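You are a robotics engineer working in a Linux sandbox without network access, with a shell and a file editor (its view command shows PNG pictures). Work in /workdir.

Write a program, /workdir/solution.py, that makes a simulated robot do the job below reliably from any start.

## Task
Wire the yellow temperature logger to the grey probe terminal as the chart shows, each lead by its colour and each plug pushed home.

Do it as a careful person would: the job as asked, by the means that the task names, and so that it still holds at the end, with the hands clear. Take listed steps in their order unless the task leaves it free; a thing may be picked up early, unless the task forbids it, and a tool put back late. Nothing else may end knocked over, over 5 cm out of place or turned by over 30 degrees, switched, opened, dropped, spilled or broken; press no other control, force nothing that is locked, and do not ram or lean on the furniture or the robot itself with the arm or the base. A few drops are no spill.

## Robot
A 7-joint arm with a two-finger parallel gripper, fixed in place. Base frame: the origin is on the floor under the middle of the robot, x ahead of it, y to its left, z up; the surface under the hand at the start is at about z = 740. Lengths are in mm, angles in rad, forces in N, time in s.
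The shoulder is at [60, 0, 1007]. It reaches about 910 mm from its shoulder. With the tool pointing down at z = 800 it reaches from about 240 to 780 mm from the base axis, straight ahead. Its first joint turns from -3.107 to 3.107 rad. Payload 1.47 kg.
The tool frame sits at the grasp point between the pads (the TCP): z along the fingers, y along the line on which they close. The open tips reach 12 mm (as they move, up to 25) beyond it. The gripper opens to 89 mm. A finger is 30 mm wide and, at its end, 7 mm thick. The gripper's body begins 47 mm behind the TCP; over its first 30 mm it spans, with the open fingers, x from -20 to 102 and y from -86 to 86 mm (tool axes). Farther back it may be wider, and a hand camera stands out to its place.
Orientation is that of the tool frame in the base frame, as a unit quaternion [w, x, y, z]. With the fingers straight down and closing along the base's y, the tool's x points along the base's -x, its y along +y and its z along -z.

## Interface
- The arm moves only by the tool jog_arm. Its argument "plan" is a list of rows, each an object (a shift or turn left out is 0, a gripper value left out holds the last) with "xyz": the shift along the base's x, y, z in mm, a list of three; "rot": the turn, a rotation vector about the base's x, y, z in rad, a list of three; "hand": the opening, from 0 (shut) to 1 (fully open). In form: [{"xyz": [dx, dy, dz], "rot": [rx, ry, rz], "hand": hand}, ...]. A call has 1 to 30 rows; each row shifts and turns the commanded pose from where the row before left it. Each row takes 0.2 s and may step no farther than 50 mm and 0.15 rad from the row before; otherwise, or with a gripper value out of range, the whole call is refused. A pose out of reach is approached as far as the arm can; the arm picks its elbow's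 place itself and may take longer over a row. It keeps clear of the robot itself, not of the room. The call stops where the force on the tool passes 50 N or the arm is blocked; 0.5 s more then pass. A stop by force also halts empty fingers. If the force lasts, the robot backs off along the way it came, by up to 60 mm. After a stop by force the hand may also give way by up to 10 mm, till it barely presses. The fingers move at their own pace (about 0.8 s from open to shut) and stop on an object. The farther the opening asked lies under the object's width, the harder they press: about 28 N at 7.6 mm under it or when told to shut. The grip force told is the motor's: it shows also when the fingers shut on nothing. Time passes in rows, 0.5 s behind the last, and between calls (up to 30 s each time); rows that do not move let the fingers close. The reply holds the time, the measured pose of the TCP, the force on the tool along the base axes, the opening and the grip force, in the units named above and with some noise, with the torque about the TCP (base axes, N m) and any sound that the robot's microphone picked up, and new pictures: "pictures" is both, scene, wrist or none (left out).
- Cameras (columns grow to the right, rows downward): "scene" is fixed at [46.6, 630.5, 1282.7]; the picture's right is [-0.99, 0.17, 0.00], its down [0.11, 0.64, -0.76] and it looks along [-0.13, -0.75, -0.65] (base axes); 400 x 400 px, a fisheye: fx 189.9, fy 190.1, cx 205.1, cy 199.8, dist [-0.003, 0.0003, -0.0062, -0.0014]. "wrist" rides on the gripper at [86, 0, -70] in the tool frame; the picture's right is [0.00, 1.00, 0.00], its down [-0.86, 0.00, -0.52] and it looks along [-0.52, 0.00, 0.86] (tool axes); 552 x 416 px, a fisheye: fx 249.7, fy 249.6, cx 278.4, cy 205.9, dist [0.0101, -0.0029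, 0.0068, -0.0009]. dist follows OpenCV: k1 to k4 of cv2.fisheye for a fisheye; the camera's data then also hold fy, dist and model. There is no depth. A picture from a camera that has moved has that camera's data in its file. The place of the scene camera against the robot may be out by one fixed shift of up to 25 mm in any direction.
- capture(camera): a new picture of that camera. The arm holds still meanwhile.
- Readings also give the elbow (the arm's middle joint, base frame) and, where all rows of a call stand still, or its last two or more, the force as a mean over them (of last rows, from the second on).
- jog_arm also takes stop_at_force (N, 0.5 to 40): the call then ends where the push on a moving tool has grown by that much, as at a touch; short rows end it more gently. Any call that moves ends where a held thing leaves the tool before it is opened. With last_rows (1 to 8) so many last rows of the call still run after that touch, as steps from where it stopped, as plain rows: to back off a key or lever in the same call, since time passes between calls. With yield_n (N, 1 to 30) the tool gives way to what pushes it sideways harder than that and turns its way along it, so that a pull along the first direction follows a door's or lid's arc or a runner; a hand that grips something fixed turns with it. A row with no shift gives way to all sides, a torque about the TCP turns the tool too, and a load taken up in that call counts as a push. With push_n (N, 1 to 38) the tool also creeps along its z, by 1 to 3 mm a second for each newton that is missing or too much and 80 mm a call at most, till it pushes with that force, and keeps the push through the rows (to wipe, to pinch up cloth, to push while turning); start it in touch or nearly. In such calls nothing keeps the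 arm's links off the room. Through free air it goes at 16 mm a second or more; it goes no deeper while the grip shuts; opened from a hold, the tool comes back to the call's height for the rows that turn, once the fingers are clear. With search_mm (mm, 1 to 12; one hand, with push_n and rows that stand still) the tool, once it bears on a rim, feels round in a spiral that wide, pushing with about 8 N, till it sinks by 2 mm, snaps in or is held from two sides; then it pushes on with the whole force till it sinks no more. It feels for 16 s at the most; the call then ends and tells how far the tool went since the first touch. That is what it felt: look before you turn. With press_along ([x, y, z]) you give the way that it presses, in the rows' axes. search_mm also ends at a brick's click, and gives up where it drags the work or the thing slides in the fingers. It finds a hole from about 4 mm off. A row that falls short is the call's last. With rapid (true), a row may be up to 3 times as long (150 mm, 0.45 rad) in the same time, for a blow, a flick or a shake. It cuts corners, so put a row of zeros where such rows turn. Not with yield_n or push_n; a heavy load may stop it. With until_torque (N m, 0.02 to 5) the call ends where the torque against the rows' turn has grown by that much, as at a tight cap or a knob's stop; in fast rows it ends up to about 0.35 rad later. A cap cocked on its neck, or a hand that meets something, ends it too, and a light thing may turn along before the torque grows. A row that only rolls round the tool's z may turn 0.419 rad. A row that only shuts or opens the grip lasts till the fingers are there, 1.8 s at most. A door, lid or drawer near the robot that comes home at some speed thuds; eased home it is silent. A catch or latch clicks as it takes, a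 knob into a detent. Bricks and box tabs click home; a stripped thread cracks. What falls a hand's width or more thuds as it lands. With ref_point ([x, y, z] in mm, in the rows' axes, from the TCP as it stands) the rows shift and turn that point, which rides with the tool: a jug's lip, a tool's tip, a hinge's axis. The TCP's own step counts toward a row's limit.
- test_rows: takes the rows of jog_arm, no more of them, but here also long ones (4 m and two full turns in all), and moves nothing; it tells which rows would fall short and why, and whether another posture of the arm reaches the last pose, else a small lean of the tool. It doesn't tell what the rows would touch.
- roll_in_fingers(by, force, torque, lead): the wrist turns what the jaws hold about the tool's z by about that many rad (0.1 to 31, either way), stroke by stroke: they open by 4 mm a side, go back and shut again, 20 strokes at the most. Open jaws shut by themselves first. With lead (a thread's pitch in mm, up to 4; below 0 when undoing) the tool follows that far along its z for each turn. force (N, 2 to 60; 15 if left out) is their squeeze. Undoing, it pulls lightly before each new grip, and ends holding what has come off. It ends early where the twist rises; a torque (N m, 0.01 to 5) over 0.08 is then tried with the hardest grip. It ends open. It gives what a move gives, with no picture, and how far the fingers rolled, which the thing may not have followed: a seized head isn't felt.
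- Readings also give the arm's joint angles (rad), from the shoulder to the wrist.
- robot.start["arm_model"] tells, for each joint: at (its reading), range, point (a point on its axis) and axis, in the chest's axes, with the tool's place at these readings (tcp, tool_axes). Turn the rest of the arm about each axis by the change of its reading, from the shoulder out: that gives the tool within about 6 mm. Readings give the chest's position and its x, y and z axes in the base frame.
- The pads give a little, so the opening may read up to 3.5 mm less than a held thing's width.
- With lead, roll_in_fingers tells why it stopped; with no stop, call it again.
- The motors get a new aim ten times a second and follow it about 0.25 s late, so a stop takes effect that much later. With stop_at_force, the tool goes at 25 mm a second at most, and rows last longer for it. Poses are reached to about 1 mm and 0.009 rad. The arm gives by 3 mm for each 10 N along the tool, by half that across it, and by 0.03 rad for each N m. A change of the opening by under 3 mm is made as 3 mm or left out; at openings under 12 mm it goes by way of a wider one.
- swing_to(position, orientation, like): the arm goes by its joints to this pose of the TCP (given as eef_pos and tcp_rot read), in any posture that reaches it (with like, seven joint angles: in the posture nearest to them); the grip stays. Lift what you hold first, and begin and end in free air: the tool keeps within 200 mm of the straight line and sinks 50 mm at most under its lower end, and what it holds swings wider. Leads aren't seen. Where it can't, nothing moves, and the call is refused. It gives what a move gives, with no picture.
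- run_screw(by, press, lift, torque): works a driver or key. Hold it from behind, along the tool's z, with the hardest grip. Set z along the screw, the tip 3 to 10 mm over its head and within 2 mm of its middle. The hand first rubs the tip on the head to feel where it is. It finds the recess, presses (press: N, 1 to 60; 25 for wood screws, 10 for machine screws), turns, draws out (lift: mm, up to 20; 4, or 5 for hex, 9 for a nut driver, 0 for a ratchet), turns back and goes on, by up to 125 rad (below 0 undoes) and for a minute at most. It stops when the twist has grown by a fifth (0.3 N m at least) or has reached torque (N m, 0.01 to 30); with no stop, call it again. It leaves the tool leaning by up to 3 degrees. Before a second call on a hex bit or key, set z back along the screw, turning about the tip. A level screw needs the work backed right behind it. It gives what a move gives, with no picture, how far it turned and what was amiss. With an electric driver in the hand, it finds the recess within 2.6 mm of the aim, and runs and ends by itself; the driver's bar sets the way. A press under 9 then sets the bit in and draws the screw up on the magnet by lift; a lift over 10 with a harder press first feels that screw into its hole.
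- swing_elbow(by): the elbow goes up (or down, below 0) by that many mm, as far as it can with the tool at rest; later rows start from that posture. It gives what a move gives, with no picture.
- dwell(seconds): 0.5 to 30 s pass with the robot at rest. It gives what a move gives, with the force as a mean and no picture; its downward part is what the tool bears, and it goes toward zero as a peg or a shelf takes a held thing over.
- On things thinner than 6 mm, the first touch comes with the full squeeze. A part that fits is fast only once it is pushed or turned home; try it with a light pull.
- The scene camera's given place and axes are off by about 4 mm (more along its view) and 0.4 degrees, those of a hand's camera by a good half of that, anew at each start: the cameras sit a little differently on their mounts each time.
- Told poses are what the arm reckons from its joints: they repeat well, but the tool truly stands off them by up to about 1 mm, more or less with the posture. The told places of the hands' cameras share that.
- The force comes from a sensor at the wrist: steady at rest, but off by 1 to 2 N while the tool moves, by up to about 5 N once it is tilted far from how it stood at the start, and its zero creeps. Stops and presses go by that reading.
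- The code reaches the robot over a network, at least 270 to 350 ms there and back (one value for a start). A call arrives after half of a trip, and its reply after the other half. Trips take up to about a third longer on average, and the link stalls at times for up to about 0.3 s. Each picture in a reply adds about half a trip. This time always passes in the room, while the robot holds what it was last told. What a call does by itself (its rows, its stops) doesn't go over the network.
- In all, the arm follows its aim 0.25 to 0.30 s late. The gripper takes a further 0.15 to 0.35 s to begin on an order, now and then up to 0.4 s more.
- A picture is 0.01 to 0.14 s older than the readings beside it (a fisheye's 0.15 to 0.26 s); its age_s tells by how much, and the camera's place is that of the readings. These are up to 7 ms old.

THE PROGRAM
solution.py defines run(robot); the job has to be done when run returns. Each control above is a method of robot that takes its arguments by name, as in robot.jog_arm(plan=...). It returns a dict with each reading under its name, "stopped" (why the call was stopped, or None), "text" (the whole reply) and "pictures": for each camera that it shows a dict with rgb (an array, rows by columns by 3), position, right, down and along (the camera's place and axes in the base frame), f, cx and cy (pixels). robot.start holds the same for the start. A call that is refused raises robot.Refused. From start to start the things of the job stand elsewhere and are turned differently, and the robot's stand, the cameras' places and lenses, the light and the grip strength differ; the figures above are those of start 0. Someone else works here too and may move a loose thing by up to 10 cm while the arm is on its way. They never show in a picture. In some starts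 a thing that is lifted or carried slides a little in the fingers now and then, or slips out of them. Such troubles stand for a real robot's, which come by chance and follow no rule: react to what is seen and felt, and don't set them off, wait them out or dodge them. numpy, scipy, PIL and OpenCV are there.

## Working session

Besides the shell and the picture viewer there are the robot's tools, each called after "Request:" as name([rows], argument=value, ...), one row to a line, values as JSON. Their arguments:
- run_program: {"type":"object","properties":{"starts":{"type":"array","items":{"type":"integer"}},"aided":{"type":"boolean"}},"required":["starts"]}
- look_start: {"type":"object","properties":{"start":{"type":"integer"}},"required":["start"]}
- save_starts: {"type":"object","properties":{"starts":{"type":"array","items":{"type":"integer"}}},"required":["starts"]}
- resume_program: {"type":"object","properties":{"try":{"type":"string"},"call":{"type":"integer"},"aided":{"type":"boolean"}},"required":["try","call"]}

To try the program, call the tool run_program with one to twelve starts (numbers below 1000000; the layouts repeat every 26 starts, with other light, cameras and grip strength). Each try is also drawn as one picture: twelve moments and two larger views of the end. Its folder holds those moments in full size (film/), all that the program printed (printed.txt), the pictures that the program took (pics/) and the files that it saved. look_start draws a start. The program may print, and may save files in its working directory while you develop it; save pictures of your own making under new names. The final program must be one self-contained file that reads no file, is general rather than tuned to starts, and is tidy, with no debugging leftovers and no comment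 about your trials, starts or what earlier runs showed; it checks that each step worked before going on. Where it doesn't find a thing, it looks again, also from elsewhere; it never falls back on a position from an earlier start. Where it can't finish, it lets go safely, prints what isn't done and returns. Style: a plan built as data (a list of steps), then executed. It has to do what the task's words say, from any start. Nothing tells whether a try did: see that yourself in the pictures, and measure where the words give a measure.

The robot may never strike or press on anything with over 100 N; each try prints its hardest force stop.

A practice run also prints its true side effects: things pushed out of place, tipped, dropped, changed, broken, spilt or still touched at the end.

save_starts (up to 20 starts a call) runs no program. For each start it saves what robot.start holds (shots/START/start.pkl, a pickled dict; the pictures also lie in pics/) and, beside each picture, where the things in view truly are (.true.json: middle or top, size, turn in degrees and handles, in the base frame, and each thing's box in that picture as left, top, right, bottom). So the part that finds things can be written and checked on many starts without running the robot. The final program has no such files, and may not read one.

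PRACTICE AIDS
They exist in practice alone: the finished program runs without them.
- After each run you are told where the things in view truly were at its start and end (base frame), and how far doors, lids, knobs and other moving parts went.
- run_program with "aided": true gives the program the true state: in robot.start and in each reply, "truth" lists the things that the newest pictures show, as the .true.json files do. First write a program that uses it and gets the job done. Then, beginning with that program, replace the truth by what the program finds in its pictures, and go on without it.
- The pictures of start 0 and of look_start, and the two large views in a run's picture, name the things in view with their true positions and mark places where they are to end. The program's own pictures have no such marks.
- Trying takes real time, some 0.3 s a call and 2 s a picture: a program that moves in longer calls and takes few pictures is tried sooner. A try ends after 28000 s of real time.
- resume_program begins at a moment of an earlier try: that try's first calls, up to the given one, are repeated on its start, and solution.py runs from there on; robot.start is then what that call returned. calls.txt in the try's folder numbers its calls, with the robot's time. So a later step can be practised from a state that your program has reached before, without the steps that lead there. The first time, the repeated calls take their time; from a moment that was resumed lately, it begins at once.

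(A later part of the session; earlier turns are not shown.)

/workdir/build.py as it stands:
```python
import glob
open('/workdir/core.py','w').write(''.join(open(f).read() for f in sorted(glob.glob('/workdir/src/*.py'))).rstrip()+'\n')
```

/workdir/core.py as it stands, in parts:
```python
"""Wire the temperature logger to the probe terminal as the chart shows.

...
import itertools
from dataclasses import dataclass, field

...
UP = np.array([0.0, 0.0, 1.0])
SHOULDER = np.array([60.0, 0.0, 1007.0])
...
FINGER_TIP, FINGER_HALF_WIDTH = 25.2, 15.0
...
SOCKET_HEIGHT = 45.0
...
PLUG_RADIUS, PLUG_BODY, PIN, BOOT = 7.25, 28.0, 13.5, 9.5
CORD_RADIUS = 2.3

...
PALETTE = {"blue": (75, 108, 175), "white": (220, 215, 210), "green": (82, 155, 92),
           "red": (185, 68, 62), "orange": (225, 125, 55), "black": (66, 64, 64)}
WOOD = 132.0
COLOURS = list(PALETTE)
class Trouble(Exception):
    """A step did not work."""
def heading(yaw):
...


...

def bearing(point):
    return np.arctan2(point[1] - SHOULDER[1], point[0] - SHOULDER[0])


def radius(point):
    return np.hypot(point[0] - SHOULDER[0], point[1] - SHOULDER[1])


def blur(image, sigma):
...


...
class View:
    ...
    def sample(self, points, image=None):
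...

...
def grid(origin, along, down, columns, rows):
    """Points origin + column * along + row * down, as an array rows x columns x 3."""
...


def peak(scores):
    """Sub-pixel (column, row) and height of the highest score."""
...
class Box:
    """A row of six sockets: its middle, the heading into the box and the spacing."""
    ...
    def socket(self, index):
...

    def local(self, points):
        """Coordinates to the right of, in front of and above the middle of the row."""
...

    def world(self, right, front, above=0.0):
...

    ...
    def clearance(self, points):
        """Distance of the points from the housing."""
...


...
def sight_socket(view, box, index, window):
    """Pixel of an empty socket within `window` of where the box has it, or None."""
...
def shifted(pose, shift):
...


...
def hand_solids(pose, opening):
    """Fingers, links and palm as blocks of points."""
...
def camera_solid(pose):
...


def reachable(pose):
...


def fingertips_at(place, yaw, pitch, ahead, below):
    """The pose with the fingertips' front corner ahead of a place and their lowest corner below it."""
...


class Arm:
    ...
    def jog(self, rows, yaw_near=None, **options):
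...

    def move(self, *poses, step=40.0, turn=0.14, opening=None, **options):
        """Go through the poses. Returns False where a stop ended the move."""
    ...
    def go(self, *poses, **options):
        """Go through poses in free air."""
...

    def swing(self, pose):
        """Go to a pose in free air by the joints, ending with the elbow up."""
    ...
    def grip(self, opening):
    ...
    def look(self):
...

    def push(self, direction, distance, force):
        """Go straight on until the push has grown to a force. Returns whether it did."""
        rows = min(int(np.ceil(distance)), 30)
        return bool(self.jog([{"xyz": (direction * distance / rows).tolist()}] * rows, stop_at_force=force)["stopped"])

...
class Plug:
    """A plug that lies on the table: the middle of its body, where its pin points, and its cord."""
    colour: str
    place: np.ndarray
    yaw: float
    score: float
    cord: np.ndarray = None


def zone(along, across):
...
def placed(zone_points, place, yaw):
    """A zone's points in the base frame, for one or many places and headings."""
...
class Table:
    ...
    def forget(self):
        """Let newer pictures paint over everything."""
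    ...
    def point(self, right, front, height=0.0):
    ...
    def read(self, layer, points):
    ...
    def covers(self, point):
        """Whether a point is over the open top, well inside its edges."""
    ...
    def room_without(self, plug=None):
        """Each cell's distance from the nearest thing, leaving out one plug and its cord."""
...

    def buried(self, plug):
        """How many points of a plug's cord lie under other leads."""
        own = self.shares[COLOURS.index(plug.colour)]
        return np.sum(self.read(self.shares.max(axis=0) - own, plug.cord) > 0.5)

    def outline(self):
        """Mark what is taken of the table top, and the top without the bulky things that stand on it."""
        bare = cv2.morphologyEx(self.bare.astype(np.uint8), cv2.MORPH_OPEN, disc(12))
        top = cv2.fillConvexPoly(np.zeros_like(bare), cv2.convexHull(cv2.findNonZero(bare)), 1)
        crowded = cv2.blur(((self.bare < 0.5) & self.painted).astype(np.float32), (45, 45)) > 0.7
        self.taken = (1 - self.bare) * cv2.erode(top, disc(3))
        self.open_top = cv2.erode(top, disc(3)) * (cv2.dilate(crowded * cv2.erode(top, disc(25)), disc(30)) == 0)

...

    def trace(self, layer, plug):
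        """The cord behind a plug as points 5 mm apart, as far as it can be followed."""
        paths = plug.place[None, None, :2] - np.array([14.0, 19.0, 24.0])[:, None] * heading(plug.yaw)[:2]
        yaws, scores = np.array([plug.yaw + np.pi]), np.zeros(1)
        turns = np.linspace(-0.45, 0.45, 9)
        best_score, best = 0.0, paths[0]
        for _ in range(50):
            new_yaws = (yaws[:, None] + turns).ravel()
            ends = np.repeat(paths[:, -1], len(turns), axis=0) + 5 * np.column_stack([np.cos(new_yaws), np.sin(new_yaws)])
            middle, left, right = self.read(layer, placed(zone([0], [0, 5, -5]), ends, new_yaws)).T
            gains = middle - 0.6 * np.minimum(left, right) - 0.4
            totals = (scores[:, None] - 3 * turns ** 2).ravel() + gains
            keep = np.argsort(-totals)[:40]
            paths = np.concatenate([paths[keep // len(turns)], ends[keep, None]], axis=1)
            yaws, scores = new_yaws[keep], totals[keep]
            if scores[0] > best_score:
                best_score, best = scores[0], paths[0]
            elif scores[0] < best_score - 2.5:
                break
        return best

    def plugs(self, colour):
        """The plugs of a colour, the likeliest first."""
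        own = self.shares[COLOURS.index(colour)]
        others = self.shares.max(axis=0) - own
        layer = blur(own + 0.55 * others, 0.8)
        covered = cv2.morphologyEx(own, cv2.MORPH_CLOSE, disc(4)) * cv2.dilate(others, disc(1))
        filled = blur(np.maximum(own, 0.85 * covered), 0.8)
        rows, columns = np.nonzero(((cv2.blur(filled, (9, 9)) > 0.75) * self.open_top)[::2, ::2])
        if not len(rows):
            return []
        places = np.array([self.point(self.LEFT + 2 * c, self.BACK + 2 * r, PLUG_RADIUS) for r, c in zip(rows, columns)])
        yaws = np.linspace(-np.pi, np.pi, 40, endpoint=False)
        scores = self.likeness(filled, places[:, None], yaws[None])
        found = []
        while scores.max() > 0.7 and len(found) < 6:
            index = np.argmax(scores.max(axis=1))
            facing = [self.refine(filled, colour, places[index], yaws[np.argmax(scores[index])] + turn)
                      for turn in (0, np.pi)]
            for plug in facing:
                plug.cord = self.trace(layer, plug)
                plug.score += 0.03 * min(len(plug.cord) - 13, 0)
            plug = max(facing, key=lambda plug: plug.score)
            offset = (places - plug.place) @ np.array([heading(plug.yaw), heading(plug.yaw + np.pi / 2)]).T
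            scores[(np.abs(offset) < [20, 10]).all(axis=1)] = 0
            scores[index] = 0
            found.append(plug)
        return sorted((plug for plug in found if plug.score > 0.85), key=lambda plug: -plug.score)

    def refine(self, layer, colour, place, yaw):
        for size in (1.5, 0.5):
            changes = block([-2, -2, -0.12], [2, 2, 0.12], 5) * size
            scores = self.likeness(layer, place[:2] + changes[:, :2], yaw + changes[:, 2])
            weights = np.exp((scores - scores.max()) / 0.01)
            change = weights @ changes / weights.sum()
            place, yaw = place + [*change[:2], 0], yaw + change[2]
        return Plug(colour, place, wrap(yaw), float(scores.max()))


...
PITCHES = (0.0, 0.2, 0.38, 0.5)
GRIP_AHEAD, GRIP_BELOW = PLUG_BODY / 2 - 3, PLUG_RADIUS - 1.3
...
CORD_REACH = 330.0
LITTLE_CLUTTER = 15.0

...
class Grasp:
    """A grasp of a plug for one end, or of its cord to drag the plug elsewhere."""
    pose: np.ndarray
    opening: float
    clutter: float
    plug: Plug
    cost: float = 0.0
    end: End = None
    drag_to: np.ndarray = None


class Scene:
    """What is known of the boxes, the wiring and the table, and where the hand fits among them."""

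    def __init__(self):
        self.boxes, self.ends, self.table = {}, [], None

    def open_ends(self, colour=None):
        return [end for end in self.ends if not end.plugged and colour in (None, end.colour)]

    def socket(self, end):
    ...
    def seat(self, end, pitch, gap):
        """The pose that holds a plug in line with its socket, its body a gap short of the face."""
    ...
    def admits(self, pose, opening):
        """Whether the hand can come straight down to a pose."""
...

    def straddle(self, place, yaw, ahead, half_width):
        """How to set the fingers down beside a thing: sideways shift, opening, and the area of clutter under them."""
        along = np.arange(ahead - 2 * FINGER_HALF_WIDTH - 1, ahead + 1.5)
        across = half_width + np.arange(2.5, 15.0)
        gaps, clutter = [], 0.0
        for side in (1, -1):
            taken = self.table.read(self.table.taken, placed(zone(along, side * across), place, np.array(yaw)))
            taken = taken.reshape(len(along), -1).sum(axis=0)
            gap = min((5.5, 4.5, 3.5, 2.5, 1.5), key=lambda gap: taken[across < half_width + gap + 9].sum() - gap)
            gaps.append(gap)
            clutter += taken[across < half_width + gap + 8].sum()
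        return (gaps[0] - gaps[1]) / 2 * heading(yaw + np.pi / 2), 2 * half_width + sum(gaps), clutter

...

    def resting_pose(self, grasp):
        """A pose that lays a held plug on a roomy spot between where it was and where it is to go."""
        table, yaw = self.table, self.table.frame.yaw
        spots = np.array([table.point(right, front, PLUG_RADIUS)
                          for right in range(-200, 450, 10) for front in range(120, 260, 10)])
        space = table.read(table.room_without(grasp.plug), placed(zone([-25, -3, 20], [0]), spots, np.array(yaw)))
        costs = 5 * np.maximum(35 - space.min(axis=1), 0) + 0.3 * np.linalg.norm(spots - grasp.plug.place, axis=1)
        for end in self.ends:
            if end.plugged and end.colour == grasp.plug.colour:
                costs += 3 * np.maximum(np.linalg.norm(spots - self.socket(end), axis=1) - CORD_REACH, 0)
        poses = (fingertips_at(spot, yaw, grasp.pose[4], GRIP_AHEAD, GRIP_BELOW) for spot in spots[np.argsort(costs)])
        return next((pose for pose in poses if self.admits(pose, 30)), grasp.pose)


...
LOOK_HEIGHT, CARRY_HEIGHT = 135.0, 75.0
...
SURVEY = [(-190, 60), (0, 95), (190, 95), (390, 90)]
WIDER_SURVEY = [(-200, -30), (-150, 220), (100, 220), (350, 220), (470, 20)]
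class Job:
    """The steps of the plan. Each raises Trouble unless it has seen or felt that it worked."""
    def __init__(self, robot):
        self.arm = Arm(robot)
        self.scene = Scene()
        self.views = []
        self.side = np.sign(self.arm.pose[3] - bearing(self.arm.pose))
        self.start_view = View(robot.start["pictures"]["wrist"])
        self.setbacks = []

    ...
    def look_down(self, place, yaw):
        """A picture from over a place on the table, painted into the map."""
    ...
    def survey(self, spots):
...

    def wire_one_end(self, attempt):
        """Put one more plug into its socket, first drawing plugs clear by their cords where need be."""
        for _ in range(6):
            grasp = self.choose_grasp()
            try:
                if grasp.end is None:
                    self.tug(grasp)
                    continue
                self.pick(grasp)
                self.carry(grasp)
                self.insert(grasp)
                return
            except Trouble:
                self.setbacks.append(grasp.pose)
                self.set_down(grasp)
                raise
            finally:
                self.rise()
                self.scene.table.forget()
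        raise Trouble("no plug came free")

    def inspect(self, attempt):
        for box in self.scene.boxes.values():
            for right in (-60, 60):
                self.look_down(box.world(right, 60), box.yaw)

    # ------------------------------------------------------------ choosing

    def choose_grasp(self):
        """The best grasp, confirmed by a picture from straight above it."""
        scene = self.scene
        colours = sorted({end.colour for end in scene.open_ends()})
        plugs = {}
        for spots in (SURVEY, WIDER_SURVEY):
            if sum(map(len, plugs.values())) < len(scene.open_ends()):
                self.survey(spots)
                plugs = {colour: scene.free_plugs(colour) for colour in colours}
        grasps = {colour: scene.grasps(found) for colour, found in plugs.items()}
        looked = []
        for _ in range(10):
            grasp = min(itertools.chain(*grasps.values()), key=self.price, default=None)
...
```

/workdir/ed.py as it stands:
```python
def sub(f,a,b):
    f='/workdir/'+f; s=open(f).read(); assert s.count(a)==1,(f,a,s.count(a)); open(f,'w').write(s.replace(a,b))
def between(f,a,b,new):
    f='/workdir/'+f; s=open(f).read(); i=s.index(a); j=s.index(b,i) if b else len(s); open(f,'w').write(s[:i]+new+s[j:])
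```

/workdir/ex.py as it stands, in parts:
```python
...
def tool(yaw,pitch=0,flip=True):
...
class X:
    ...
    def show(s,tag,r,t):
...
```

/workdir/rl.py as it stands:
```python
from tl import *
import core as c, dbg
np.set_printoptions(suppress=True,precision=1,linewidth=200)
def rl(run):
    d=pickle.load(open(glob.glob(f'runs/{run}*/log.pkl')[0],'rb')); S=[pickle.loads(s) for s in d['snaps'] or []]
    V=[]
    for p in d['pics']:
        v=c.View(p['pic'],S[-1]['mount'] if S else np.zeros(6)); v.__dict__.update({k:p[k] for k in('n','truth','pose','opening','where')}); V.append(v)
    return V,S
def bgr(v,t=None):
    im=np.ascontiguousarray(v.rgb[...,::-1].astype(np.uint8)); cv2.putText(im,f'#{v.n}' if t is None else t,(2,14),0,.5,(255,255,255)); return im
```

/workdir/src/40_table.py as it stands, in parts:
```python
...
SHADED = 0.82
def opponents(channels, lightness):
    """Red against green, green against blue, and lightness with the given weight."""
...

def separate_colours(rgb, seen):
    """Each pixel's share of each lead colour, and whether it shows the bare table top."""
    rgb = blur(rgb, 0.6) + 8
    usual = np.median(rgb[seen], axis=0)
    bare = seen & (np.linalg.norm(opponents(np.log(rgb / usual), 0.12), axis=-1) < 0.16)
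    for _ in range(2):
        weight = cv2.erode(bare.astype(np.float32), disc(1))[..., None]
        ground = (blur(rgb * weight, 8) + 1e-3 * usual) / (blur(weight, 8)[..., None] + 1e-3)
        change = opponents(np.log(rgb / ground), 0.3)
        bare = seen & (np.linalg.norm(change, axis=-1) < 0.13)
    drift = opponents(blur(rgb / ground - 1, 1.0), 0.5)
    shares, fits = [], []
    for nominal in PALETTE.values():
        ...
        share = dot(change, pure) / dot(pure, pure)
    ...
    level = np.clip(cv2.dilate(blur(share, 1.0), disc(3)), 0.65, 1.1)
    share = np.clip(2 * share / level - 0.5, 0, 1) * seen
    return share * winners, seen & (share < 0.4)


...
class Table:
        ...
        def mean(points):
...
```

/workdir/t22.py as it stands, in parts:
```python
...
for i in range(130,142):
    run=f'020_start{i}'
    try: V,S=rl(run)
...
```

```bash
cd /workdir && cp -r src src_old2 && cat > src/45_plug.py <<'E'
# ---------------------------------------------------------------- plugs in the hand and in the sockets

def name_colour(view, points):
    """The lead colour that the points show."""
    rows, columns = view.rgb.shape[:2]
    wood = np.median(view.rgb[rows // 5:rows // 2, columns // 5:-columns // 5], axis=(0, 1))
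    tones = np.array([*PALETTE.values()]) * wood[:2].mean() / WOOD
    tones = np.vstack([SHADED * tones, wood, 0.6 * wood]) + 8
    misfit = opponents(np.log((np.median(view.sample(points), axis=(0, 1)) + 8) / tones), 0.3)
    return [*COLOURS, None, None][np.argmin(np.linalg.norm(misfit, axis=1))], np.linalg.norm(misfit, axis=1)


def sight_pin(view, middle, yaw):
    """How far a held plug sits ahead of where it should be, by its bright pin, or None where that does not show."""
    step, reach = 0.5, 11
    along, across = np.arange(3, PIN + 6, step), np.arange(-5, 5.1, step)
    template = blur(((along < PIN) & (np.abs(across)[:, None] < 1.6)).astype(np.float32), 1.2)
    patch = view.sample(grid(middle + PLUG_BODY / 2 * heading(yaw), heading(yaw), heading(yaw + np.pi / 2),
                             np.arange(3 - reach, PIN + 6 + reach, step), np.arange(-8, 8.1, step)))
    place, score = peak(cv2.matchTemplate(patch.min(axis=2), template, cv2.TM_CCOEFF_NORMED))
    return place[0] * step - reach, score


def sight_shoulder(view, box, index):
    """How far from the face the body of the plug in a socket ends."""
    front = np.arange(PLUG_BODY - 10, PLUG_BODY + PIN, 0.5)
    rims = np.log(view.sample(grid(box.socket(index), -box.inward, box.right, front, [-5.5, -4.5, 4.5, 5.5])) + 8)
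    change = np.linalg.norm(opponents(rims[:, 4:] - rims[:, :-4], 0.5).mean(axis=0), axis=-1)
    return front[2 + np.argmax(change)]


E
python3 - <<'E'
from ed import *
sub('src/40_table.py','''    share = np.clip(2 * share / level - 0.5, 0, 1) * seen
''','''    greyness = 1 - warmth(blur(rgb, 0.8)) / np.maximum(warmth(ground), 0.1)
    shadow = winners[COLOURS.index("black")] * np.clip((0.22 - greyness) / 0.14, 0, 1)
    share = np.clip(2 * share / level - 0.5, 0, 1) * (1 - shadow) * seen
''')
sub('src/40_table.py','''def separate_colours(''','''def warmth(rgb):
    """What wood keeps in the shade and a black lead lacks."""
    return np.log(rgb[..., :2].mean(axis=-1) / rgb[..., 2])


def separate_colours(''')
E
python3 build.py; cat > t24.py <<'E'
from rl import *
R=[]
for i in range(130,142):
    V,S=rl(f'020_start{i}')
    for k,v in enumerate(V):
        if v.where=='carry':
            g=[s for s in S if s['npics']<=k][-1]['grasp']
            ex=v.pose[:3]-c.fingertips_at(np.zeros(3),v.pose[3],g.pose[4],c.GRIP_AHEAD,c.GRIP_BELOW)[:3]; h=c.heading(v.pose[3])
            a,sc=c.sight_pin(v,ex,v.pose[3])
            t=min([t for t in v.truth if 'plug' in t['name']],key=lambda t:np.linalg.norm(np.array(t['centre'])-ex),default=None)
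            tr=(t['centre']-ex)@h-2.5 if t and np.linalg.norm(t['centre']-ex)<15 else np.nan
            n,d=c.name_colour(v,c.grid(ex+a*h+6*c.UP,h,c.heading(v.pose[3]+np.pi/2),range(-2,12),range(-3,4)))
            j=c.COLOURS.index(g.plug.colour); m=np.delete(d,j).min()-d[j]
            R.append((a,tr,sc,m))
            if n!=g.plug.colour or abs(a-tr)>2.5 or sc<.75 or m<.12: print(i,k,g.plug.colour,n,'%.1f %.1f %.2f'%(a,tr,sc),(d*100).astype(int))
    I=[v for v in V if v.where=='inspect']
    if I:
        B=S[-1]['boxes']; out=[]
        for e in S[-1]['ends']:
            v=I[2*(e.box=='terminal')+e.index//3]; b=B[e.box]
            n,d=c.name_colour(v,c.grid(b.socket(e.index)+6*c.UP,-b.inward,b.right,range(14,26),range(-3,4)))
            out.append(f'{e.colour}{int(e.plugged)}{int(e.home)}:{n},{c.sight_shoulder(v,b,e.index)},{int(c.sight_socket(v,b,e.index,3) is not None)}')
        print(i,round(b.scale,3),*out)
R=np.array(R); print(np.nanpercentile(R[:,0]-R[:,1],[5,50,95]),np.percentile(R[:,2]*100,[0,5,50]),np.percentile(R[:,3]*100,[0,5,50]))
E
python3 t24.py
```

```text
130 20 black black -1.5 nan 0.53 [ 79 105 103 114 129  39  94  68]
130 26 blue blue 0.8 0.1 0.35 [ 38 113 112 164 181  79 130 117]
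130 37 blue blue 0.8 0.8 0.53 [ 25  99 104 150 166  67 104  91]
130 55 green green 1.0 0.5 0.60 [114 122  41 184 150 102 120 110]
130 90 white white -0.1 0.0 0.61 [77  6 78 98 86 65 27 49]
130 112 white white -9.5 0.4 0.51 [66 32 70 92 87 37 37 36]
130 143 red red 0.3 -1.1 0.40 [153 119 166  28  82 104  92  84]
131 43 black black -4.3 nan 0.51 [ 65  90  85 111 119  26  80  56]
132 18 blue blue 1.0 0.9 0.60 [ 37 111 115 166 183  87 135 125]
132 29 blue blue -1.2 1.7 0.83 [ 58 133 126 182 199  97 163 150]
132 77 white white -0.9 0.7 0.69 [72 14 85 85 84 54 39 49]
132 88 white white 0.1 1.5 0.68 [72 14 85 85 85 53 48 56]
132 94 green green -1.3 1.5 0.91 [115 120  39 182 147 102 124 115]
132 106 green green -1.1 0.7 0.72 [119 126  47 185 151 106 129 119]
132 137 red red -0.6 0.7 0.74 [173 145 198  51 115 132 120 114]
133 32 blue blue -1.0 -0.7 0.73 [ 49 125 124 172 192  87 157 144]
133 103 red red 6.5 -0.1 0.67 [163 122 172  31  78 115  93  89]
133 124 red red -0.8 -0.9 0.70 [163 129 175  37  89 113  96  87]
135 21 white white -0.3 -0.8 0.75 [ 67  14  73 101  93  55  37  48]
135 49 orange orange 1.0 0.6 0.72 [149  94 114  78  16  97  64  65]
135 121 green green -0.7 -1.0 0.57 [104 114  38 173 142  89 110  98]
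135 133 green green 0.8 -0.8 0.71 [107 112  32 175 141  95 110 102]
136 31 orange orange 1.4 0.9 0.61 [173 116 128  99  30 121  87  90]
136 37 black black 0.1 nan 0.55 [ 77 104 101 115 129  37  90  63]
136 48 black black -2.3 nan 0.40 [ 77 100  98 110 124  34  89  63]
136 69 green green 0.3 0.6 0.59 [113 121  40 184 150 102 120 111]
137 26 blue blue 4.1 6.6 0.91 [ 28 103 109 163 178  82 134 126]
137 37 blue blue -0.9 1.9 0.82 [ 30 106 111 157 175  74 141 129]
138 14 orange orange -0.8 -0.2 0.70 [200 145 144 128  59 147  96  97]
138 26 blue blue -1.4 -0.8 0.74 [ 36 112 116 161 181  76 137 125]
138 91 white white 0.6 -0.1 0.66 [74  6 82 96 90 61 39 53]
138 149 green green 0.0 -0.4 0.73 [ 93  97  24 160 130  78  88  78]
139 20 blue blue -1.4 -1.0 0.73 [ 37 105 117 142 167  61 141 127]
139 44 white None -10.0 0.1 0.57 [77 38 83 77 76 37 32 28]
139 50 white white 0.3 -0.8 0.59 [83 27 85 79 73 51 46 50]
139 56 black black 2.2 nan 0.55 [ 91 105 107 101 117  40  90  63]
139 62 black black -0.5 0.0 0.57 [ 95 113 112 110 125  46 104  77]
139 74 green green 1.6 -0.1 0.54 [ 96 103  35 158 130  75 104  92]
139 80 red red 4.3 0.3 0.57 [159 115 156  39  60 107  72  67]
139 97 red red 0.6 -0.2 0.60 [175 135 170  58  74 120  87  77]
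139 0.996 blue11:blue,27.5,0 blue10:blue,32.5,0 white11:white,26.5,0 white11:white,25.5,0 green11:green,27.5,0 green11:green,27.5,0 red00:red,27.5,0 red11:red,27.5,0 orange10:orange,32.0,1 orange10:orange,32.5,0 black11:black,27.5,0 black11:black,27.5,0
140 20 orange orange -1.5 1.3 0.84 [203 146 145 132  63 152 117 120]
140 27 red red -1.0 0.3 0.71 [151 112 156  30  68 101  79  73]
140 38 red red -0.3 0.6 0.48 [156 118 161  36  72 104  80  72]
140 50 green green -0.1 1.7 0.65 [103 108  30 170 138  89 113 104]
140 56 white white -1.2 0.9 0.72 [78  9 78 92 81 61 28 47]
140 62 white white 0.1 1.3 0.62 [76 15 76 92 82 55 32 45]
140 73 black black -1.7 nan 0.70 [ 77  98  97 107 119  32  85  58]
140 95 black black 0.2 nan 0.54 [ 76  97  95 107 119  31  86  60]
140 123 blue blue -1.3 2.0 0.75 [ 28 102 107 151 169  69 113 100]
140 135 blue blue -1.1 1.5 0.57 [ 35 109 111 154 173  70 127 113]
140 0.963 blue00:blue,26.5,0 blue11:blue,26.5,0 white11:white,26.5,0 white11:white,27.0,0 green11:green,26.5,0 green11:green,26.0,0 red11:red,26.5,0 red11:red,26.5,0 orange11:orange,26.5,0 orange10:orange,30.5,0 black11:black,26.5,0 black11:black,26.0,0
141 104 orange orange 0.5 0.7 0.68 [181 126 136 102  39 128  78  80]
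141 116 blue blue -0.8 0.3 0.62 [ 41 109 114 147 169  63 137 121]
141 123 blue blue -1.0 0.7 0.63 [ 39 112 113 156 175  72 130 115]
[-2.8 -0.5  1.3] [34.8 51.7 77.3] [-9.8 19.  39.7]
```

```bash
cd /workdir && cat > src/45_plug.py <<'E'
# ---------------------------------------------------------------- plugs in the hand and in the sockets

def shows_colour(view, nose, yaw, colour):
    """Whether the body of a plug of this colour lies behind the point `nose`."""
    body = view.sample(grid(nose + 6 * UP, -heading(yaw), heading(yaw + np.pi / 2), range(10, 20), range(-3, 4)))
    rows, columns = view.rgb.shape[:2]
    wood = np.median(view.rgb[rows // 5:rows // 2, columns // 5:-columns // 5], axis=(0, 1))
    tones = np.vstack([SHADED * np.array([*PALETTE.values()]) * wood[:2].mean() / WOOD, wood, 0.6 * wood])
    misfits = np.linalg.norm(opponents(np.log((np.median(body, axis=(0, 1)) + 8) / (tones + 8)), 0.25), axis=1)
    return misfits[COLOURS.index(colour)] < misfits.min() + 0.05, misfits


def shoulder_offset(view, nose, yaw):
    """How far a plug sits ahead of the place where its body would begin at `nose`, by the body's rear end."""
    ahead = np.arange(-11, 11.5, 0.5)
    shoulder = nose - PLUG_BODY * heading(yaw)
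    outline = shoulder + 5 * np.sign((view.position - shoulder) @ heading(yaw)) * UP
    rims = np.log(view.sample(grid(outline, heading(yaw), heading(yaw + np.pi / 2), ahead, [-5.5, -4.5, 4.5, 5.5])) + 8)
    change = np.linalg.norm(opponents(rims[:, 4:] - rims[:, :-4], 0.5).mean(axis=0), axis=-1)
    return ahead[2 + np.argmax(change)]


E
python3 build.py; cat > t24.py <<'E'
from rl import *
R=[]
for i in range(130,142):
    V,S=rl(f'020_start{i}')
    for k,v in enumerate(V):
        if v.where=='carry':
            g=[s for s in S if s['npics']<=k][-1]['grasp']
            ex=v.pose[:3]-c.fingertips_at(np.zeros(3),v.pose[3],g.pose[4],c.GRIP_AHEAD,c.GRIP_BELOW)[:3]; h=c.heading(v.pose[3])
            a=c.shoulder_offset(v,ex+14*h,v.pose[3])
            t=min([t for t in v.truth if 'plug' in t['name']],key=lambda t:np.linalg.norm(np.array(t['centre'])-ex),default=None)
            tr=(t['centre']-ex)@h-2.5 if t and np.linalg.norm(t['centre']-ex)<15 else np.nan
            n,d=c.shows_colour(v,ex+14*h,v.pose[3],g.plug.colour)
            j=c.COLOURS.index(g.plug.colour); m=np.delete(d,j).min()-d[j]
            R.append((a,tr,m))
            if not n or abs(a-np.nan_to_num(tr))>3 or m<.1: print(i,k,g.plug.colour,n,'%.1f %.1f'%(a,tr),(d*100).astype(int))
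    I=[v for v in V if v.where=='inspect']
    if I:
        B=S[-1]['boxes']; out=[]
        for e in S[-1]['ends']:
            v=I[2*(e.box=='terminal')+e.index//3]; b=B[e.box]
            out.append(f'{e.colour}{int(e.plugged)}{int(e.home)}:{int(c.shows_colour(v,b.socket(e.index),b.yaw,e.colour)[0])},{c.shoulder_offset(v,b.socket(e.index),b.yaw)}')
        print(i,round(b.scale,3),*out)
R=np.array(R); print(np.nanpercentile(R[:,0]-R[:,1],[5,50,95]),np.percentile(R[:,2]*100,[0,5,50]))
E
python3 t24.py
```

```text
131 14 white True 2.5 -0.5 [64 12 68 99 89 48 31 42]
131 43 black True -3.5 nan [ 61  75  80 108 113  23  70  51]
131 49 orange True 3.5 0.3 [179 126 125 116  49 127  99 100]
131 130 red True 3.0 -0.2 [143 107 156  23  73  97  81  77]
132 88 white True -9.0 1.5 [65 23 82 82 85 33 48 47]
138 91 white True -4.5 -0.1 [66 13 77 93 89 43 37 43]
139 44 white True -4.0 0.1 [77 32 82 77 74 34 30 28]
139 50 white True 2.5 -0.8 [80 31 84 77 73 37 46 44]
139 0.996 blue11:1,2.0 blue10:1,-3.5 white11:1,3.0 white11:1,2.0 green11:1,2.0 green11:1,2.0 red00:1,2.0 red11:1,1.5 orange10:1,-3.0 orange10:1,-3.5 black11:1,1.5 black11:1,2.0
140 0.963 blue00:1,2.5 blue11:1,3.0 white11:1,4.0 white11:1,2.5 green11:1,2.5 green11:1,3.0 red11:1,3.0 red11:1,3.0 orange11:1,3.0 orange10:1,-1.5 black11:1,3.0 black11:1,3.0
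141 36 red True -3.5 -0.1 [155 122 170  34  87 106 104  96]
[-1.6  1.1  2.9] [-3.4 12.1 37.5]
```

```bash
cd /workdir && cat > src/45_plug.py <<'E'
# ---------------------------------------------------------------- plugs in the hand and in the sockets

def shows_colour(view, nose, yaw, colour):
    """Whether the body of a plug of this colour lies behind the point `nose`."""
    body = view.sample(grid(nose + 6 * UP, -heading(yaw), heading(yaw + np.pi / 2), range(10, 20), range(-3, 4)))
    rows, columns = view.rgb.shape[:2]
    wood = np.median(view.rgb[rows // 5:rows // 2, columns // 5:-columns // 5], axis=(0, 1))
    tones = np.vstack([SHADED * np.array([*PALETTE.values()]) * wood[:2].mean() / WOOD, wood, 0.6 * wood])
    misfits = np.linalg.norm(opponents(np.log((np.median(body, axis=(0, 1)) + 8) / (tones + 8)), 0.25), axis=1)
    return misfits[COLOURS.index(colour)] < misfits.min() + 0.17


def stands_proud(view, box, index):
    """Whether the body of the plug in a socket ends farther from the face than it is long."""
    front = np.arange(PLUG_BODY - 8, PLUG_BODY + PIN, 0.5)
    rims = np.log(view.sample(grid(box.socket(index), -box.inward, box.right, front, [-5.5, -4.5, 4.5, 5.5])) + 8)
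    change = np.linalg.norm(opponents(rims[:, 4:] - rims[:, :-4], 0.5).mean(axis=0), axis=-1)
    return front[2 + np.argmax(change)] > PLUG_BODY * box.scale + 2


E
cat >> src/30_arm.py <<'E'

    def press(self, direction, force, at, **manner):
        """Keep up a push at a point that rides with the tool."""
        self.jog([{}] * 8, push_n=force, press_along=direction.tolist(), ref_point=(at - self.pose[:3]).tolist(), **manner)

    def ease(self, direction):
        """End a press: after a stop by force the hand gives way till it barely pushes."""
        self.push(direction, 6, 1)


E
python3 - <<'E'
from ed import *
T='src/40_table.py'
between(T,'    def buried(','    def outline(','')
sub(T,'''    """A plug that lies on the table: the middle of its body, where its pin points, and its cord."""
    colour: str
    place: np.ndarray
    yaw: float
    score: float
''','''    """A plug that lies on the table: the middle of its body, where its pin points, how well it shows, and its cord."""
    colour: str
    place: np.ndarray
    yaw: float
    score: float = 0.0
''')
sub(T,'''    def trace(self, layer, plug):
''','''    def cord_layer(self, colour):
        """A colour's share, with some credit for where other leads may hide it."""
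        own = self.shares[COLOURS.index(colour)]
        return blur(own + 0.38 * (self.shares.max(axis=0) - own), 0.8)

    def trace(self, layer, plug):
''')
sub(T,'''        layer = blur(own + 0.55 * others, 0.8)
''','''        layer = self.cord_layer(colour)
''')
sub(T,'''    def refine(self''','''    def hidden_plugs(self, colour):
        """Where plugs may hide: the places at which a cord of this colour runs out of sight."""
        layer = self.cord_layer(colour) * self.open_top
        unfollowed = (layer > 0.8).astype(np.uint8)
        yaws = np.linspace(0, np.pi, 24, endpoint=False)
        found = []
        for _ in range(4):
            count, parts, sizes, _ = cv2.connectedComponentsWithStats(unfollowed)
            if sizes[1:, cv2.CC_STAT_AREA].max(initial=0) < 120:
                break
            cells = np.argwhere(parts == 1 + np.argmax(sizes[1:, cv2.CC_STAT_AREA]))
            places = np.array([self.point(self.LEFT + column, self.BACK + row, PLUG_RADIUS) for row, column in cells])
            runs = self.read(layer, placed(zone(range(-24, 25, 6), [0]), places[:, None], yaws[None])).sum(axis=-1)
            place, yaw = places[np.argmax(runs.max(axis=1))], yaws[np.argmax(runs.max(axis=0))]
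            for turn in (0, np.pi):
                cord = self.trace(layer, Plug(colour, place, yaw + turn))
                cv2.polylines(unfollowed, [self.cells(cord)[:, ::-1].round().astype(np.int32)], False, 0, 12)
                plug = Plug(colour, np.append(cord[-1], place[2]), direction(cord[-1] - cord[-3]))
                plug.cord = self.trace(layer, plug)
                found.append(plug)
        return found

    def refine(self''')
sub(T,'count, parts, sizes, _ =','_, parts, sizes, _ =')
sub(T,'for _ in range(50):','for _ in range(80):')
sub('src/00_head.py','''def bearing(point):
    return np.arctan2(point[1] - SHOULDER[1], point[0] - SHOULDER[0])
''','''def direction(vector):
    return np.arctan2(vector[1], vector[0])


def bearing(point):
    return direction(point[:2] - SHOULDER[:2])


def apart(a, b):
    """Distance as seen from above."""
    return np.linalg.norm(a[..., :2] - b[..., :2], axis=-1)
''')
sub('src/00_head.py','np.hypot(point[0] - SHOULDER[0], point[1] - SHOULDER[1])','apart(point, SHOULDER)')
sub('src/00_head.py','CORD_RADIUS = 2.3','CORD_RADIUS, CORD_LENGTH = 2.3, 450.0')
sub('src/00_head.py','dataclass, field','dataclass')
s=open('src/30_arm.py').read(); open('src/30_arm.py','w').write(s.replace('direction','way'))

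G='src/50_grasp.py'
between(G,'    def straddle(','    def resting_pose(','''    def straddle(self, taken, place, yaw, ahead, half_width):
        """How to set the fingers down beside a thing: sideways shift, opening, and the area of clutter under them."""
        along = np.arange(ahead - 2 * FINGER_HALF_WIDTH - 1, ahead + 1.5)
        across = half_width + np.arange(2.5, 15.0)
        gaps, clutter = [], 0.0
        for side in (1, -1):
            strips = self.table.read(taken, placed(zone(along, side * across), place, np.array(yaw)))
            strips = strips.reshape(len(along), -1).sum(axis=0)
            gap = min((5.5, 4.5, 3.5, 2.5, 1.5), key=lambda gap: strips[across < half_width + gap + 9].sum() - gap)
            gaps.append(gap)
            clutter += strips[across < half_width + gap + 8].sum()
        return (gaps[0] - gaps[1]) / 2 * heading(yaw + np.pi / 2), 2 * half_width + sum(gaps), clutter

    def loose_plugs(self, colour):
        return self.table.plugs(colour)[:len(self.open_ends(colour))]

    def hangs_over(self, colour, plugs):
        """How many of the plugs a lead is likely to hang over once it is wired."""
        logger = self.boxes["logger"]
        first, second = (logger.local(self.socket(end))[0] for end in self.ends if end.colour == colour)
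        half = abs(second - first) / 2
        right, front, _ = logger.local(np.reshape([plug.place for plug in plugs], (-1, 3))).T
        inside = half - np.abs(right - (first + second) / 2)
        depth = np.interp(inside, [0, half], [100, PLUG_BODY + np.sqrt((CORD_LENGTH / 2) ** 2 - min(half, 200) ** 2)])
        return np.sum(np.clip((inside + 45) / 30, 0, 1) * np.clip((depth + 40 - front) / 50, 0, 1))

    def patience(self, colour, plugs):
        """How well a lead can wait: least when half wired, or when the others would bury it."""
        if len(self.open_ends(colour)) == 1:
            return -900
        return 60 * sum(self.hangs_over(colour, plugs[other]) - self.hangs_over(other, plugs[colour]) for other in plugs)

    def plug_grasp(self, plug, end, taken):
        """A grasp of the plug that also suits its socket, or None."""
        table = self.table
        shift, opening, clutter = self.straddle(taken, plug.place, plug.yaw, GRIP_AHEAD, PLUG_RADIUS)
        foreign = table.shares.max(axis=0) - table.shares[COLOURS.index(plug.colour)]
        clutter += table.read(foreign, placed(zone(range(-12, 10), range(-5, 6)), plug.place, np.array(plug.yaw))).sum()
        for pitch in PITCHES:
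            pose = fingertips_at(plug.place + shift, plug.yaw, pitch, GRIP_AHEAD, GRIP_BELOW)
            if reachable(self.seat(end, pitch, -3)) and self.admits(pose, opening):
                return Grasp(pose, opening, plug, 4 * clutter + 500 * max(1.15 - plug.score, 0), end)
        return None

    def twin_cost(self, grasp, twin):
        """How hard a lead's second plug will be to take once the first is in."""
        box, socket = self.boxes[grasp.end.box], self.socket(grasp.end)
        other = next(end for end in self.open_ends(twin.colour) if end is not grasp.end)
        later = self.plug_grasp(twin, other, self.table.taken * (self.table.shares[COLOURS.index(twin.colour)] == 0))
        way = [socket, socket - 70 * box.inward, grasp.plug.cord[min(len(grasp.plug.cord) - 1, 40)]]
        strand = np.concatenate([np.linspace(a[:2], b[:2], 20) for a, b in zip(way, way[1:])])
        crossing = (grasp.plug.place - twin.place) @ box.right * ((socket - twin.place) @ box.right) < 0
        return (min(2 * later.cost if later else np.inf, 400) + 5 * max(70 - apart(strand, twin.place).min(), 0)
                + 2 * max(apart(twin.place, socket) - CORD_REACH, 0) + 60 * crossing)

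    def grasps(self, colour, plugs):
        """The ways to get on with a lead, given those of its loose plugs that show."""
        ends = self.open_ends(colour)
        grasps = [grasp for plug in plugs for end in ends if (grasp := self.plug_grasp(plug, end, self.table.taken))]
        awkward = [plug for plug in plugs if all(grasp.cost > EASY for grasp in grasps if grasp.plug is plug)]
        for grasp, twin in itertools.product(grasps, plugs):
            if twin is not grasp.plug:
                grasp.cost += self.twin_cost(grasp, twin)
        if len(plugs) < len(ends):
            awkward += [hidden for hidden in self.table.hidden_plugs(colour)
                        if all(apart(plug.cord[:6], hidden.place).min() > 20 for plug in plugs)]
            for grasp in grasps:
                grasp.cost += 500
        return grasps + [grasp for plug in awkward for grasp in self.cord_grasps(plug)]

    def cord_grasps(self, plug):
        """Ways to draw a plug back by its cord to a roomier place: the best few for each place to grip."""
        table = self.table
        room, own = table.room_without(plug), table.shares[COLOURS.index(plug.colour)]
        anchors = [self.socket(end) for end in self.ends if end.plugged and end.colour == plug.colour]
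        grasps = []
        for i in range(6, min(len(plug.cord) - 3, 30), 2):
            place, yaw = np.append(plug.cord[i], table.z), direction(plug.cord[i - 3] - plug.cord[i + 3])
            leash = 5 * i + PLUG_BODY / 2
            shift, opening, clutter = self.straddle(table.taken, place, yaw, FINGER_HALF_WIDTH, 5.0)
            poses = [fingertips_at(place + shift, yaw, pitch, FINGER_HALF_WIDTH, 0.0) for pitch in PITCHES[:2]]
            pose = next((pose for pose in poses if self.admits(pose, opening)), None)
            if pose is None or table.read(own, plug.cord[i - 2:i + 3]).mean() < 0.5:
                continue
            drags = []
            for turn, length in itertools.product(np.linspace(-0.8, 0.8, 5), (50, 80, 110, 140)):
                drag_to = shifted(pose, -length * heading(yaw + turn)) + [0, 0, 0, 0.5 * turn, 0, 0]
                trailing = plug.place.copy()
                for hand in np.linspace(place, place - length * heading(yaw + turn), 8):
                    trail = (trailing - hand) * [1, 1, 0]
                    trailing -= trail * max(1 - leash / np.linalg.norm(trail), 0)
                after = fingertips_at(trailing, direction(trail), 0.2, GRIP_AHEAD + 15, GRIP_BELOW)
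                space = table.read(room, placed(zone([-16, -3, 10, 25], [0]), trailing, np.array(after[3]))).min()
                cost = 60 + 3 * clutter + leash + 100 * pose[4] + 5 * max(30 - space, 0) + 0.15 * length + 50 * abs(turn)
                if all(apart(drag_to, anchor) < CORD_LENGTH - 40 - leash for anchor in anchors):
                    drags.append((Grasp(pose, opening, plug, cost, drag_to=drag_to), after))
            grasps += itertools.islice((grasp for grasp, after in sorted(drags, key=lambda drag: drag[0].cost)
                                        if table.covers(grasp.drag_to) and self.admits(grasp.drag_to, 20)
                                        and self.admits(after, 40)), 3)
        return grasps

''')
sub(G,'LITTLE_CLUTTER = 15.0','EASY = 50.0')
sub(G,'''    clutter: float
''','')
sub(G,'''    drag_to: np.ndarray = None
''','''    drag_to: np.ndarray = None

    def repeats(self, other):
        """How much this grasp is the same as another: by its lead, its plug, its place and its drag."""
        same = [self.plug.colour == other.plug.colour,
                apart(self.plug.place, other.plug.place) < 20 and (self.end is None) == (other.end is None),
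                apart(self.pose, other.pose) < 15]
        if all(same):
            same.append(self.end is not None or apart(self.drag_to, other.drag_to) < 35)
        return np.cumprod(same).sum()
''')

J='src/60_job.py'
sub(J,'self.setbacks = []','self.tried = []')
between(J,'    def wire_one_end(',None,'''    def wire_one_end(self, attempt):
        """Put one more plug into its socket, first drawing plugs clear by their cords where need be."""
        for _ in range(5):
            grasp = self.choose_grasp()
            self.tried.append(grasp)
            try:
                if grasp.end is None:
                    self.tug(grasp)
                    continue
                self.pick(grasp)
                self.carry(grasp)
                self.insert(grasp)
                self.tried.pop()
                return
            except Trouble:
                self.set_down(grasp)
                raise
            finally:
                self.scene.table.forget()
                self.rise()
        raise Trouble("no plug came free")

    def inspect(self, attempt):
        """Look at every socket, and put right what is amiss."""
        scene = self.scene
        for (name, box), half in itertools.product(scene.boxes.items(), (0, 1)):
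            view = self.look_down(box.world((3 * half - 1.5) * box.pitch, 60 + 8 * (attempt % 3)), box.yaw)
            for end in scene.ends:
                if end.box == name and end.index // 3 == half:
                    coloured = shows_colour(view, scene.socket(end), box.yaw, end.colour)
                    covered = sight_socket(view, box, end.index, 3) is None
                    end.plugged &= coloured or covered
                    end.home = coloured and covered and not stands_proud(view, box, end.index)
        amiss = [end for end in scene.ends if not end.home]
        for end in amiss:
            if end.plugged:
                self.press_again(end)
            else:
                self.wire_one_end(attempt)
        if amiss:
            raise Trouble(f"{amiss[0]} did not look right")

    def stand_back(self, attempt):
        logger = self.scene.boxes["logger"]
        self.rise()
        self.arm.swing(np.array([*logger.world(120, 220, 200), logger.yaw, 0, 0]))

    # ------------------------------------------------------------ choosing

    def choose_grasp(self):
        """The best grasp, confirmed by a picture from straight above it."""
        scene = self.scene
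        for spots in (SURVEY, WIDER_SURVEY):
            self.survey(spots)
            plugs = {colour: scene.loose_plugs(colour) for colour in COLOURS if scene.open_ends(colour)}
            patience = {colour: scene.patience(colour, plugs) for colour in plugs}
            wanted = [colour for colour in plugs if len(scene.open_ends(colour)) == 1] or plugs
            if all(len(plugs[colour]) == len(scene.open_ends(colour)) for colour in wanted):
                break

        def price(grasp):
            return grasp.cost + patience[grasp.plug.colour] + 45 * sum(map(grasp.repeats, self.tried))

        grasps = {colour: scene.grasps(colour, found) for colour, found in plugs.items()}
        looked = []
        for _ in range(12):
            grasp = min(itertools.chain(*grasps.values()), key=price, default=None)
            if grasp is None:
                raise Trouble("no loose plug is in reach")
            colour = grasp.plug.colour
            if any(apart(grasp.pose, seen.pose) < 30 and seen.plug.colour == colour for seen in looked):
                return grasp
            looked.append(grasp)
            self.look_down(grasp.pose[:3] + 4 * heading(grasp.pose[3]), grasp.pose[3])
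            grasps[colour] = scene.grasps(colour, scene.loose_plugs(colour))
        raise Trouble("no plug stands up to a closer look")

    # ------------------------------------------------------------ handling

    def rise(self):
        """Go straight up, and shed a cord that has caught on the fingers."""
        arm = self.arm
        low, high = arm.pose, np.array([*arm.pose[:2], self.scene.table.z + LOOK_HEIGHT, *arm.pose[3:]])
        for opening, shift in ((45, 25), (8, -25), (25, 0)):
            if arm.pose[2] > high[2] - 5 or arm.move(high, step=6, stop_at_force=5):
                return
            arm.move(shifted(low, 5 * UP), step=6, stop_at_force=5)
            arm.grip(opening)
            high[:2] = (low[:3] + shift * heading(low[3]))[:2]
        raise Snag("a cord has caught on the fingers")

    def lower_onto(self, grasp, beyond, leeway):
        """Set the open fingers down at a grasp; they may meet something up to `leeway` above it."""
        arm = self.arm
        arm.go(np.array([*grasp.pose[:2], arm.pose[2], *grasp.pose[3:]]), opening=grasp.opening)
        arm.go(shifted(grasp.pose, 55 * UP), step=20)
        if not arm.move(shifted(grasp.pose, 7 * UP), step=4, stop_at_force=4):
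            raise Trouble("the fingers came down on something")
        if not arm.move(shifted(grasp.pose, -beyond * UP), step=0.7, stop_at_force=2.5):
            if arm.pose[2] > grasp.pose[2] + leeway:
                raise Trouble("the fingers came down on a cord")
            arm.move(shifted(arm.pose, 0.6 * UP))

    def pick(self, grasp):
        arm = self.arm
        self.lower_onto(grasp, 0.0, max(4 - 6 * grasp.pose[4], 1.8))
        grasp.raised = arm.pose[2] - grasp.pose[2]
        arm.grip(0.0)
        if abs(arm.opening - 2 * PLUG_RADIUS) > 2:
            raise Trouble(f"the fingers closed to {arm.opening} mm, not on a plug alone")

    def tug(self, grasp):
        """Draw a cord back along the table, giving way where it comes taut, and let go of it."""
        arm = self.arm
        self.lower_onto(grasp, 3.0, 2.5)
        arm.grip(CORD_RADIUS)
        if arm.reply["grip_force"] < 5 or arm.opening > 4 * CORD_RADIUS:
            raise Trouble(f"the fingers closed to {arm.opening} mm, not on a cord")
        lifted = shifted(arm.pose, 12 * UP)
        if not arm.move(lifted, shifted(grasp.drag_to, 12 * UP), step=8, stop_at_force=3):
            arm.move(arm.pose + (lifted - arm.pose) * 25 / max(apart(lifted, arm.pose), 25), step=5)
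        arm.move(np.array([*arm.pose[:2], grasp.pose[2] + 5, *arm.pose[3:]]), step=2, stop_at_force=2.5)
        arm.grip(20.0)

    def carry(self, grasp):
        """Draw the plug out backward, lift it and bring it in front of its socket."""
        arm, logger = self.arm, self.scene.boxes["logger"]
        lifted = shifted(arm.pose, 6 * UP)
        drawn = shifted(lifted, -20 * heading(grasp.pose[3]))
        raised = shifted(drawn, (CARRY_HEIGHT - PLUG_RADIUS - 6) * UP)
        outside = shifted(raised, -max(80 - logger.local(raised[:3])[1], 0) * logger.inward)
        staging = shifted(self.scene.seat(grasp, 45), (CARRY_HEIGHT - SOCKET_HEIGHT) * UP)
        arm.go(lifted, drawn, raised, outside, staging, step=20, turn=0.12, stop_at_force=7)
        if arm.opening < 2 * PLUG_RADIUS - 2:
            raise Trouble("the plug slipped out")
        nose = self.scene.socket(grasp.end) + (arm.pose - self.scene.seat(grasp, 0))[:3]
        if not shows_colour(arm.look(), nose, arm.pose[3], grasp.end.colour):
            raise Trouble(f"the plug in the fingers does not look {grasp.end.colour}")

    def insert(self, grasp):
        """Start the pin in its socket, press as hard as the grip allows, and if need be go on from behind."""
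        arm, scene, end = self.arm, self.scene, grasp.end
        socket, inward = scene.socket(end), scene.boxes[end.box].inward

        def started():
            return "snap" in arm.sounds or (scene.seat(grasp, PIN - 3.5) - arm.pose)[:3] @ inward < 0

        arm.sounds = ""
        arm.go(scene.seat(grasp, PIN + 12), step=5, stop_at_force=8)
        for height in (0, 3, -3):
            arm.move(shifted(scene.seat(grasp, PIN + 8), height * UP), step=3, stop_at_force=8)
            arm.push(inward, 25, 4)
            arm.press(inward, 10, socket, yield_n=1)
            if not started():
                arm.press(inward, 10, socket, search_mm=5)
            end.plugged = started() and arm.opening > 2 * PLUG_RADIUS - 2
            if end.plugged and "snap" not in arm.sounds:
                arm.press(inward, 18, socket, yield_n=1)
            arm.ease(inward)
            if end.plugged:
                break
            if arm.opening < 2 * PLUG_RADIUS - 2:
                raise Trouble("the plug slipped out")
        else:
            raise Trouble("the pin did not find the socket")
        arm.grip(AROUND_PLUG)
        if "snap" not in arm.sounds:
            self.press_from_behind(end)
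        end.home = "snap" in arm.sounds

    def press_from_behind(self, end):
        """Press a started plug home with the fingers forked over its boot."""
        arm, box, socket = self.arm, self.scene.boxes[end.box], self.scene.socket(end)
        pose = self.scene.fork_pose(end)
        arm.go(pose, step=8, turn=0.08)
        arm.go(pose)
        arm.grip(1.22 * PLUG_RADIUS * box.scale)
        end.plugged = arm.push(box.inward, 22, 5)
        for force in (22, 30, 38, 38):
            if end.plugged and "snap" not in arm.sounds:
                arm.press(box.inward, force, socket - PLUG_BODY * box.inward, yield_n=1)
        if end.plugged:
            arm.ease(box.inward)
        arm.move(shifted(arm.pose, -5 * box.inward), step=3)
        arm.grip(AROUND_PLUG)
        if not end.plugged:
            raise Trouble(f"{end} is not there")

    def press_again(self, end):
        arm = self.arm
        around = shifted(self.scene.fork_pose(end), 30 * self.scene.boxes[end.box].inward)
        arm.swing(shifted(around, 65 * UP))
        arm.grip(AROUND_PLUG)
        arm.sounds = ""
        try:
            arm.go(around, step=5, stop_at_force=5)
            self.press_from_behind(end)
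        finally:
            self.rise()

    def set_down(self, grasp):
        """Lay a plug that has been lifted on a clear spot, and open the fingers."""
        arm = self.arm
        if grasp.end and arm.reply["grip_force"] > 10 and arm.opening > 2 and arm.pose[2] > grasp.pose[2] + 10:
            rest = self.scene.resting_pose(grasp)
            clear = shifted(arm.pose, -25 * heading(arm.pose[3]))
            above = shifted(rest, (CARRY_HEIGHT - PLUG_RADIUS) * UP)
            if not arm.move(clear, np.array([*clear[:2], above[2], *clear[3:]]), above, step=10, stop_at_force=8):
                rest = np.array([*arm.pose[:2], rest[2], *arm.pose[3:]])
            arm.move(shifted(rest, 2 * UP), step=4, stop_at_force=3)
        arm.grip(max(grasp.opening, arm.opening + 6))


def run(robot):
    job = Job(robot)
    plan = [("find the logger", job.find_logger, 3),
            ("find the probe terminal", job.find_terminal, 3),
            ("read the chart", job.read_wiring, 3),
            ("map the table", job.map_table, 2),
            *[(f"plug in end {number} of 12", job.wire_one_end, 8) for number in range(1, 13)],
            ("inspect the wiring", job.inspect, 5),
            ("stand back", job.stand_back, 2)]
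    for name, step, attempts in plan:
        for attempt in range(attempts):
            try:
                step(attempt)
                break
            except (Trouble, robot.Refused) as trouble:
                print(f"{name}: {trouble}")
        else:
            print(f"Not done: {name}")
            break
''')
E
python3 - <<'E'
import sys; sys.path.insert(0,'/workdir')
import core as c, numpy as np
b=c.Box(np.array([600,0,785.]),0,40)
for pitch in c.PITCHES:
    print(pitch,[round(b.clearance(np.concatenate([c.camera_solid(p)]+c.hand_solids(p,22))).min(),1) for p in [c.fingertips_at(b.socket(2),0,pitch,-c.PLUG_BODY-13+d,5+30*np.sin(pitch)) for d in (0,20,30)]])
E
```

```text
0.0 [np.float64(21.2), np.float64(21.0), np.float64(11.0)]
0.2 [np.float64(30.8), np.float64(21.0), np.float64(11.0)]
0.38 [np.float64(40.3), np.float64(21.0), np.float64(11.0)]
0.5 [np.float64(41.0), np.float64(21.0), np.float64(11.0)]
```

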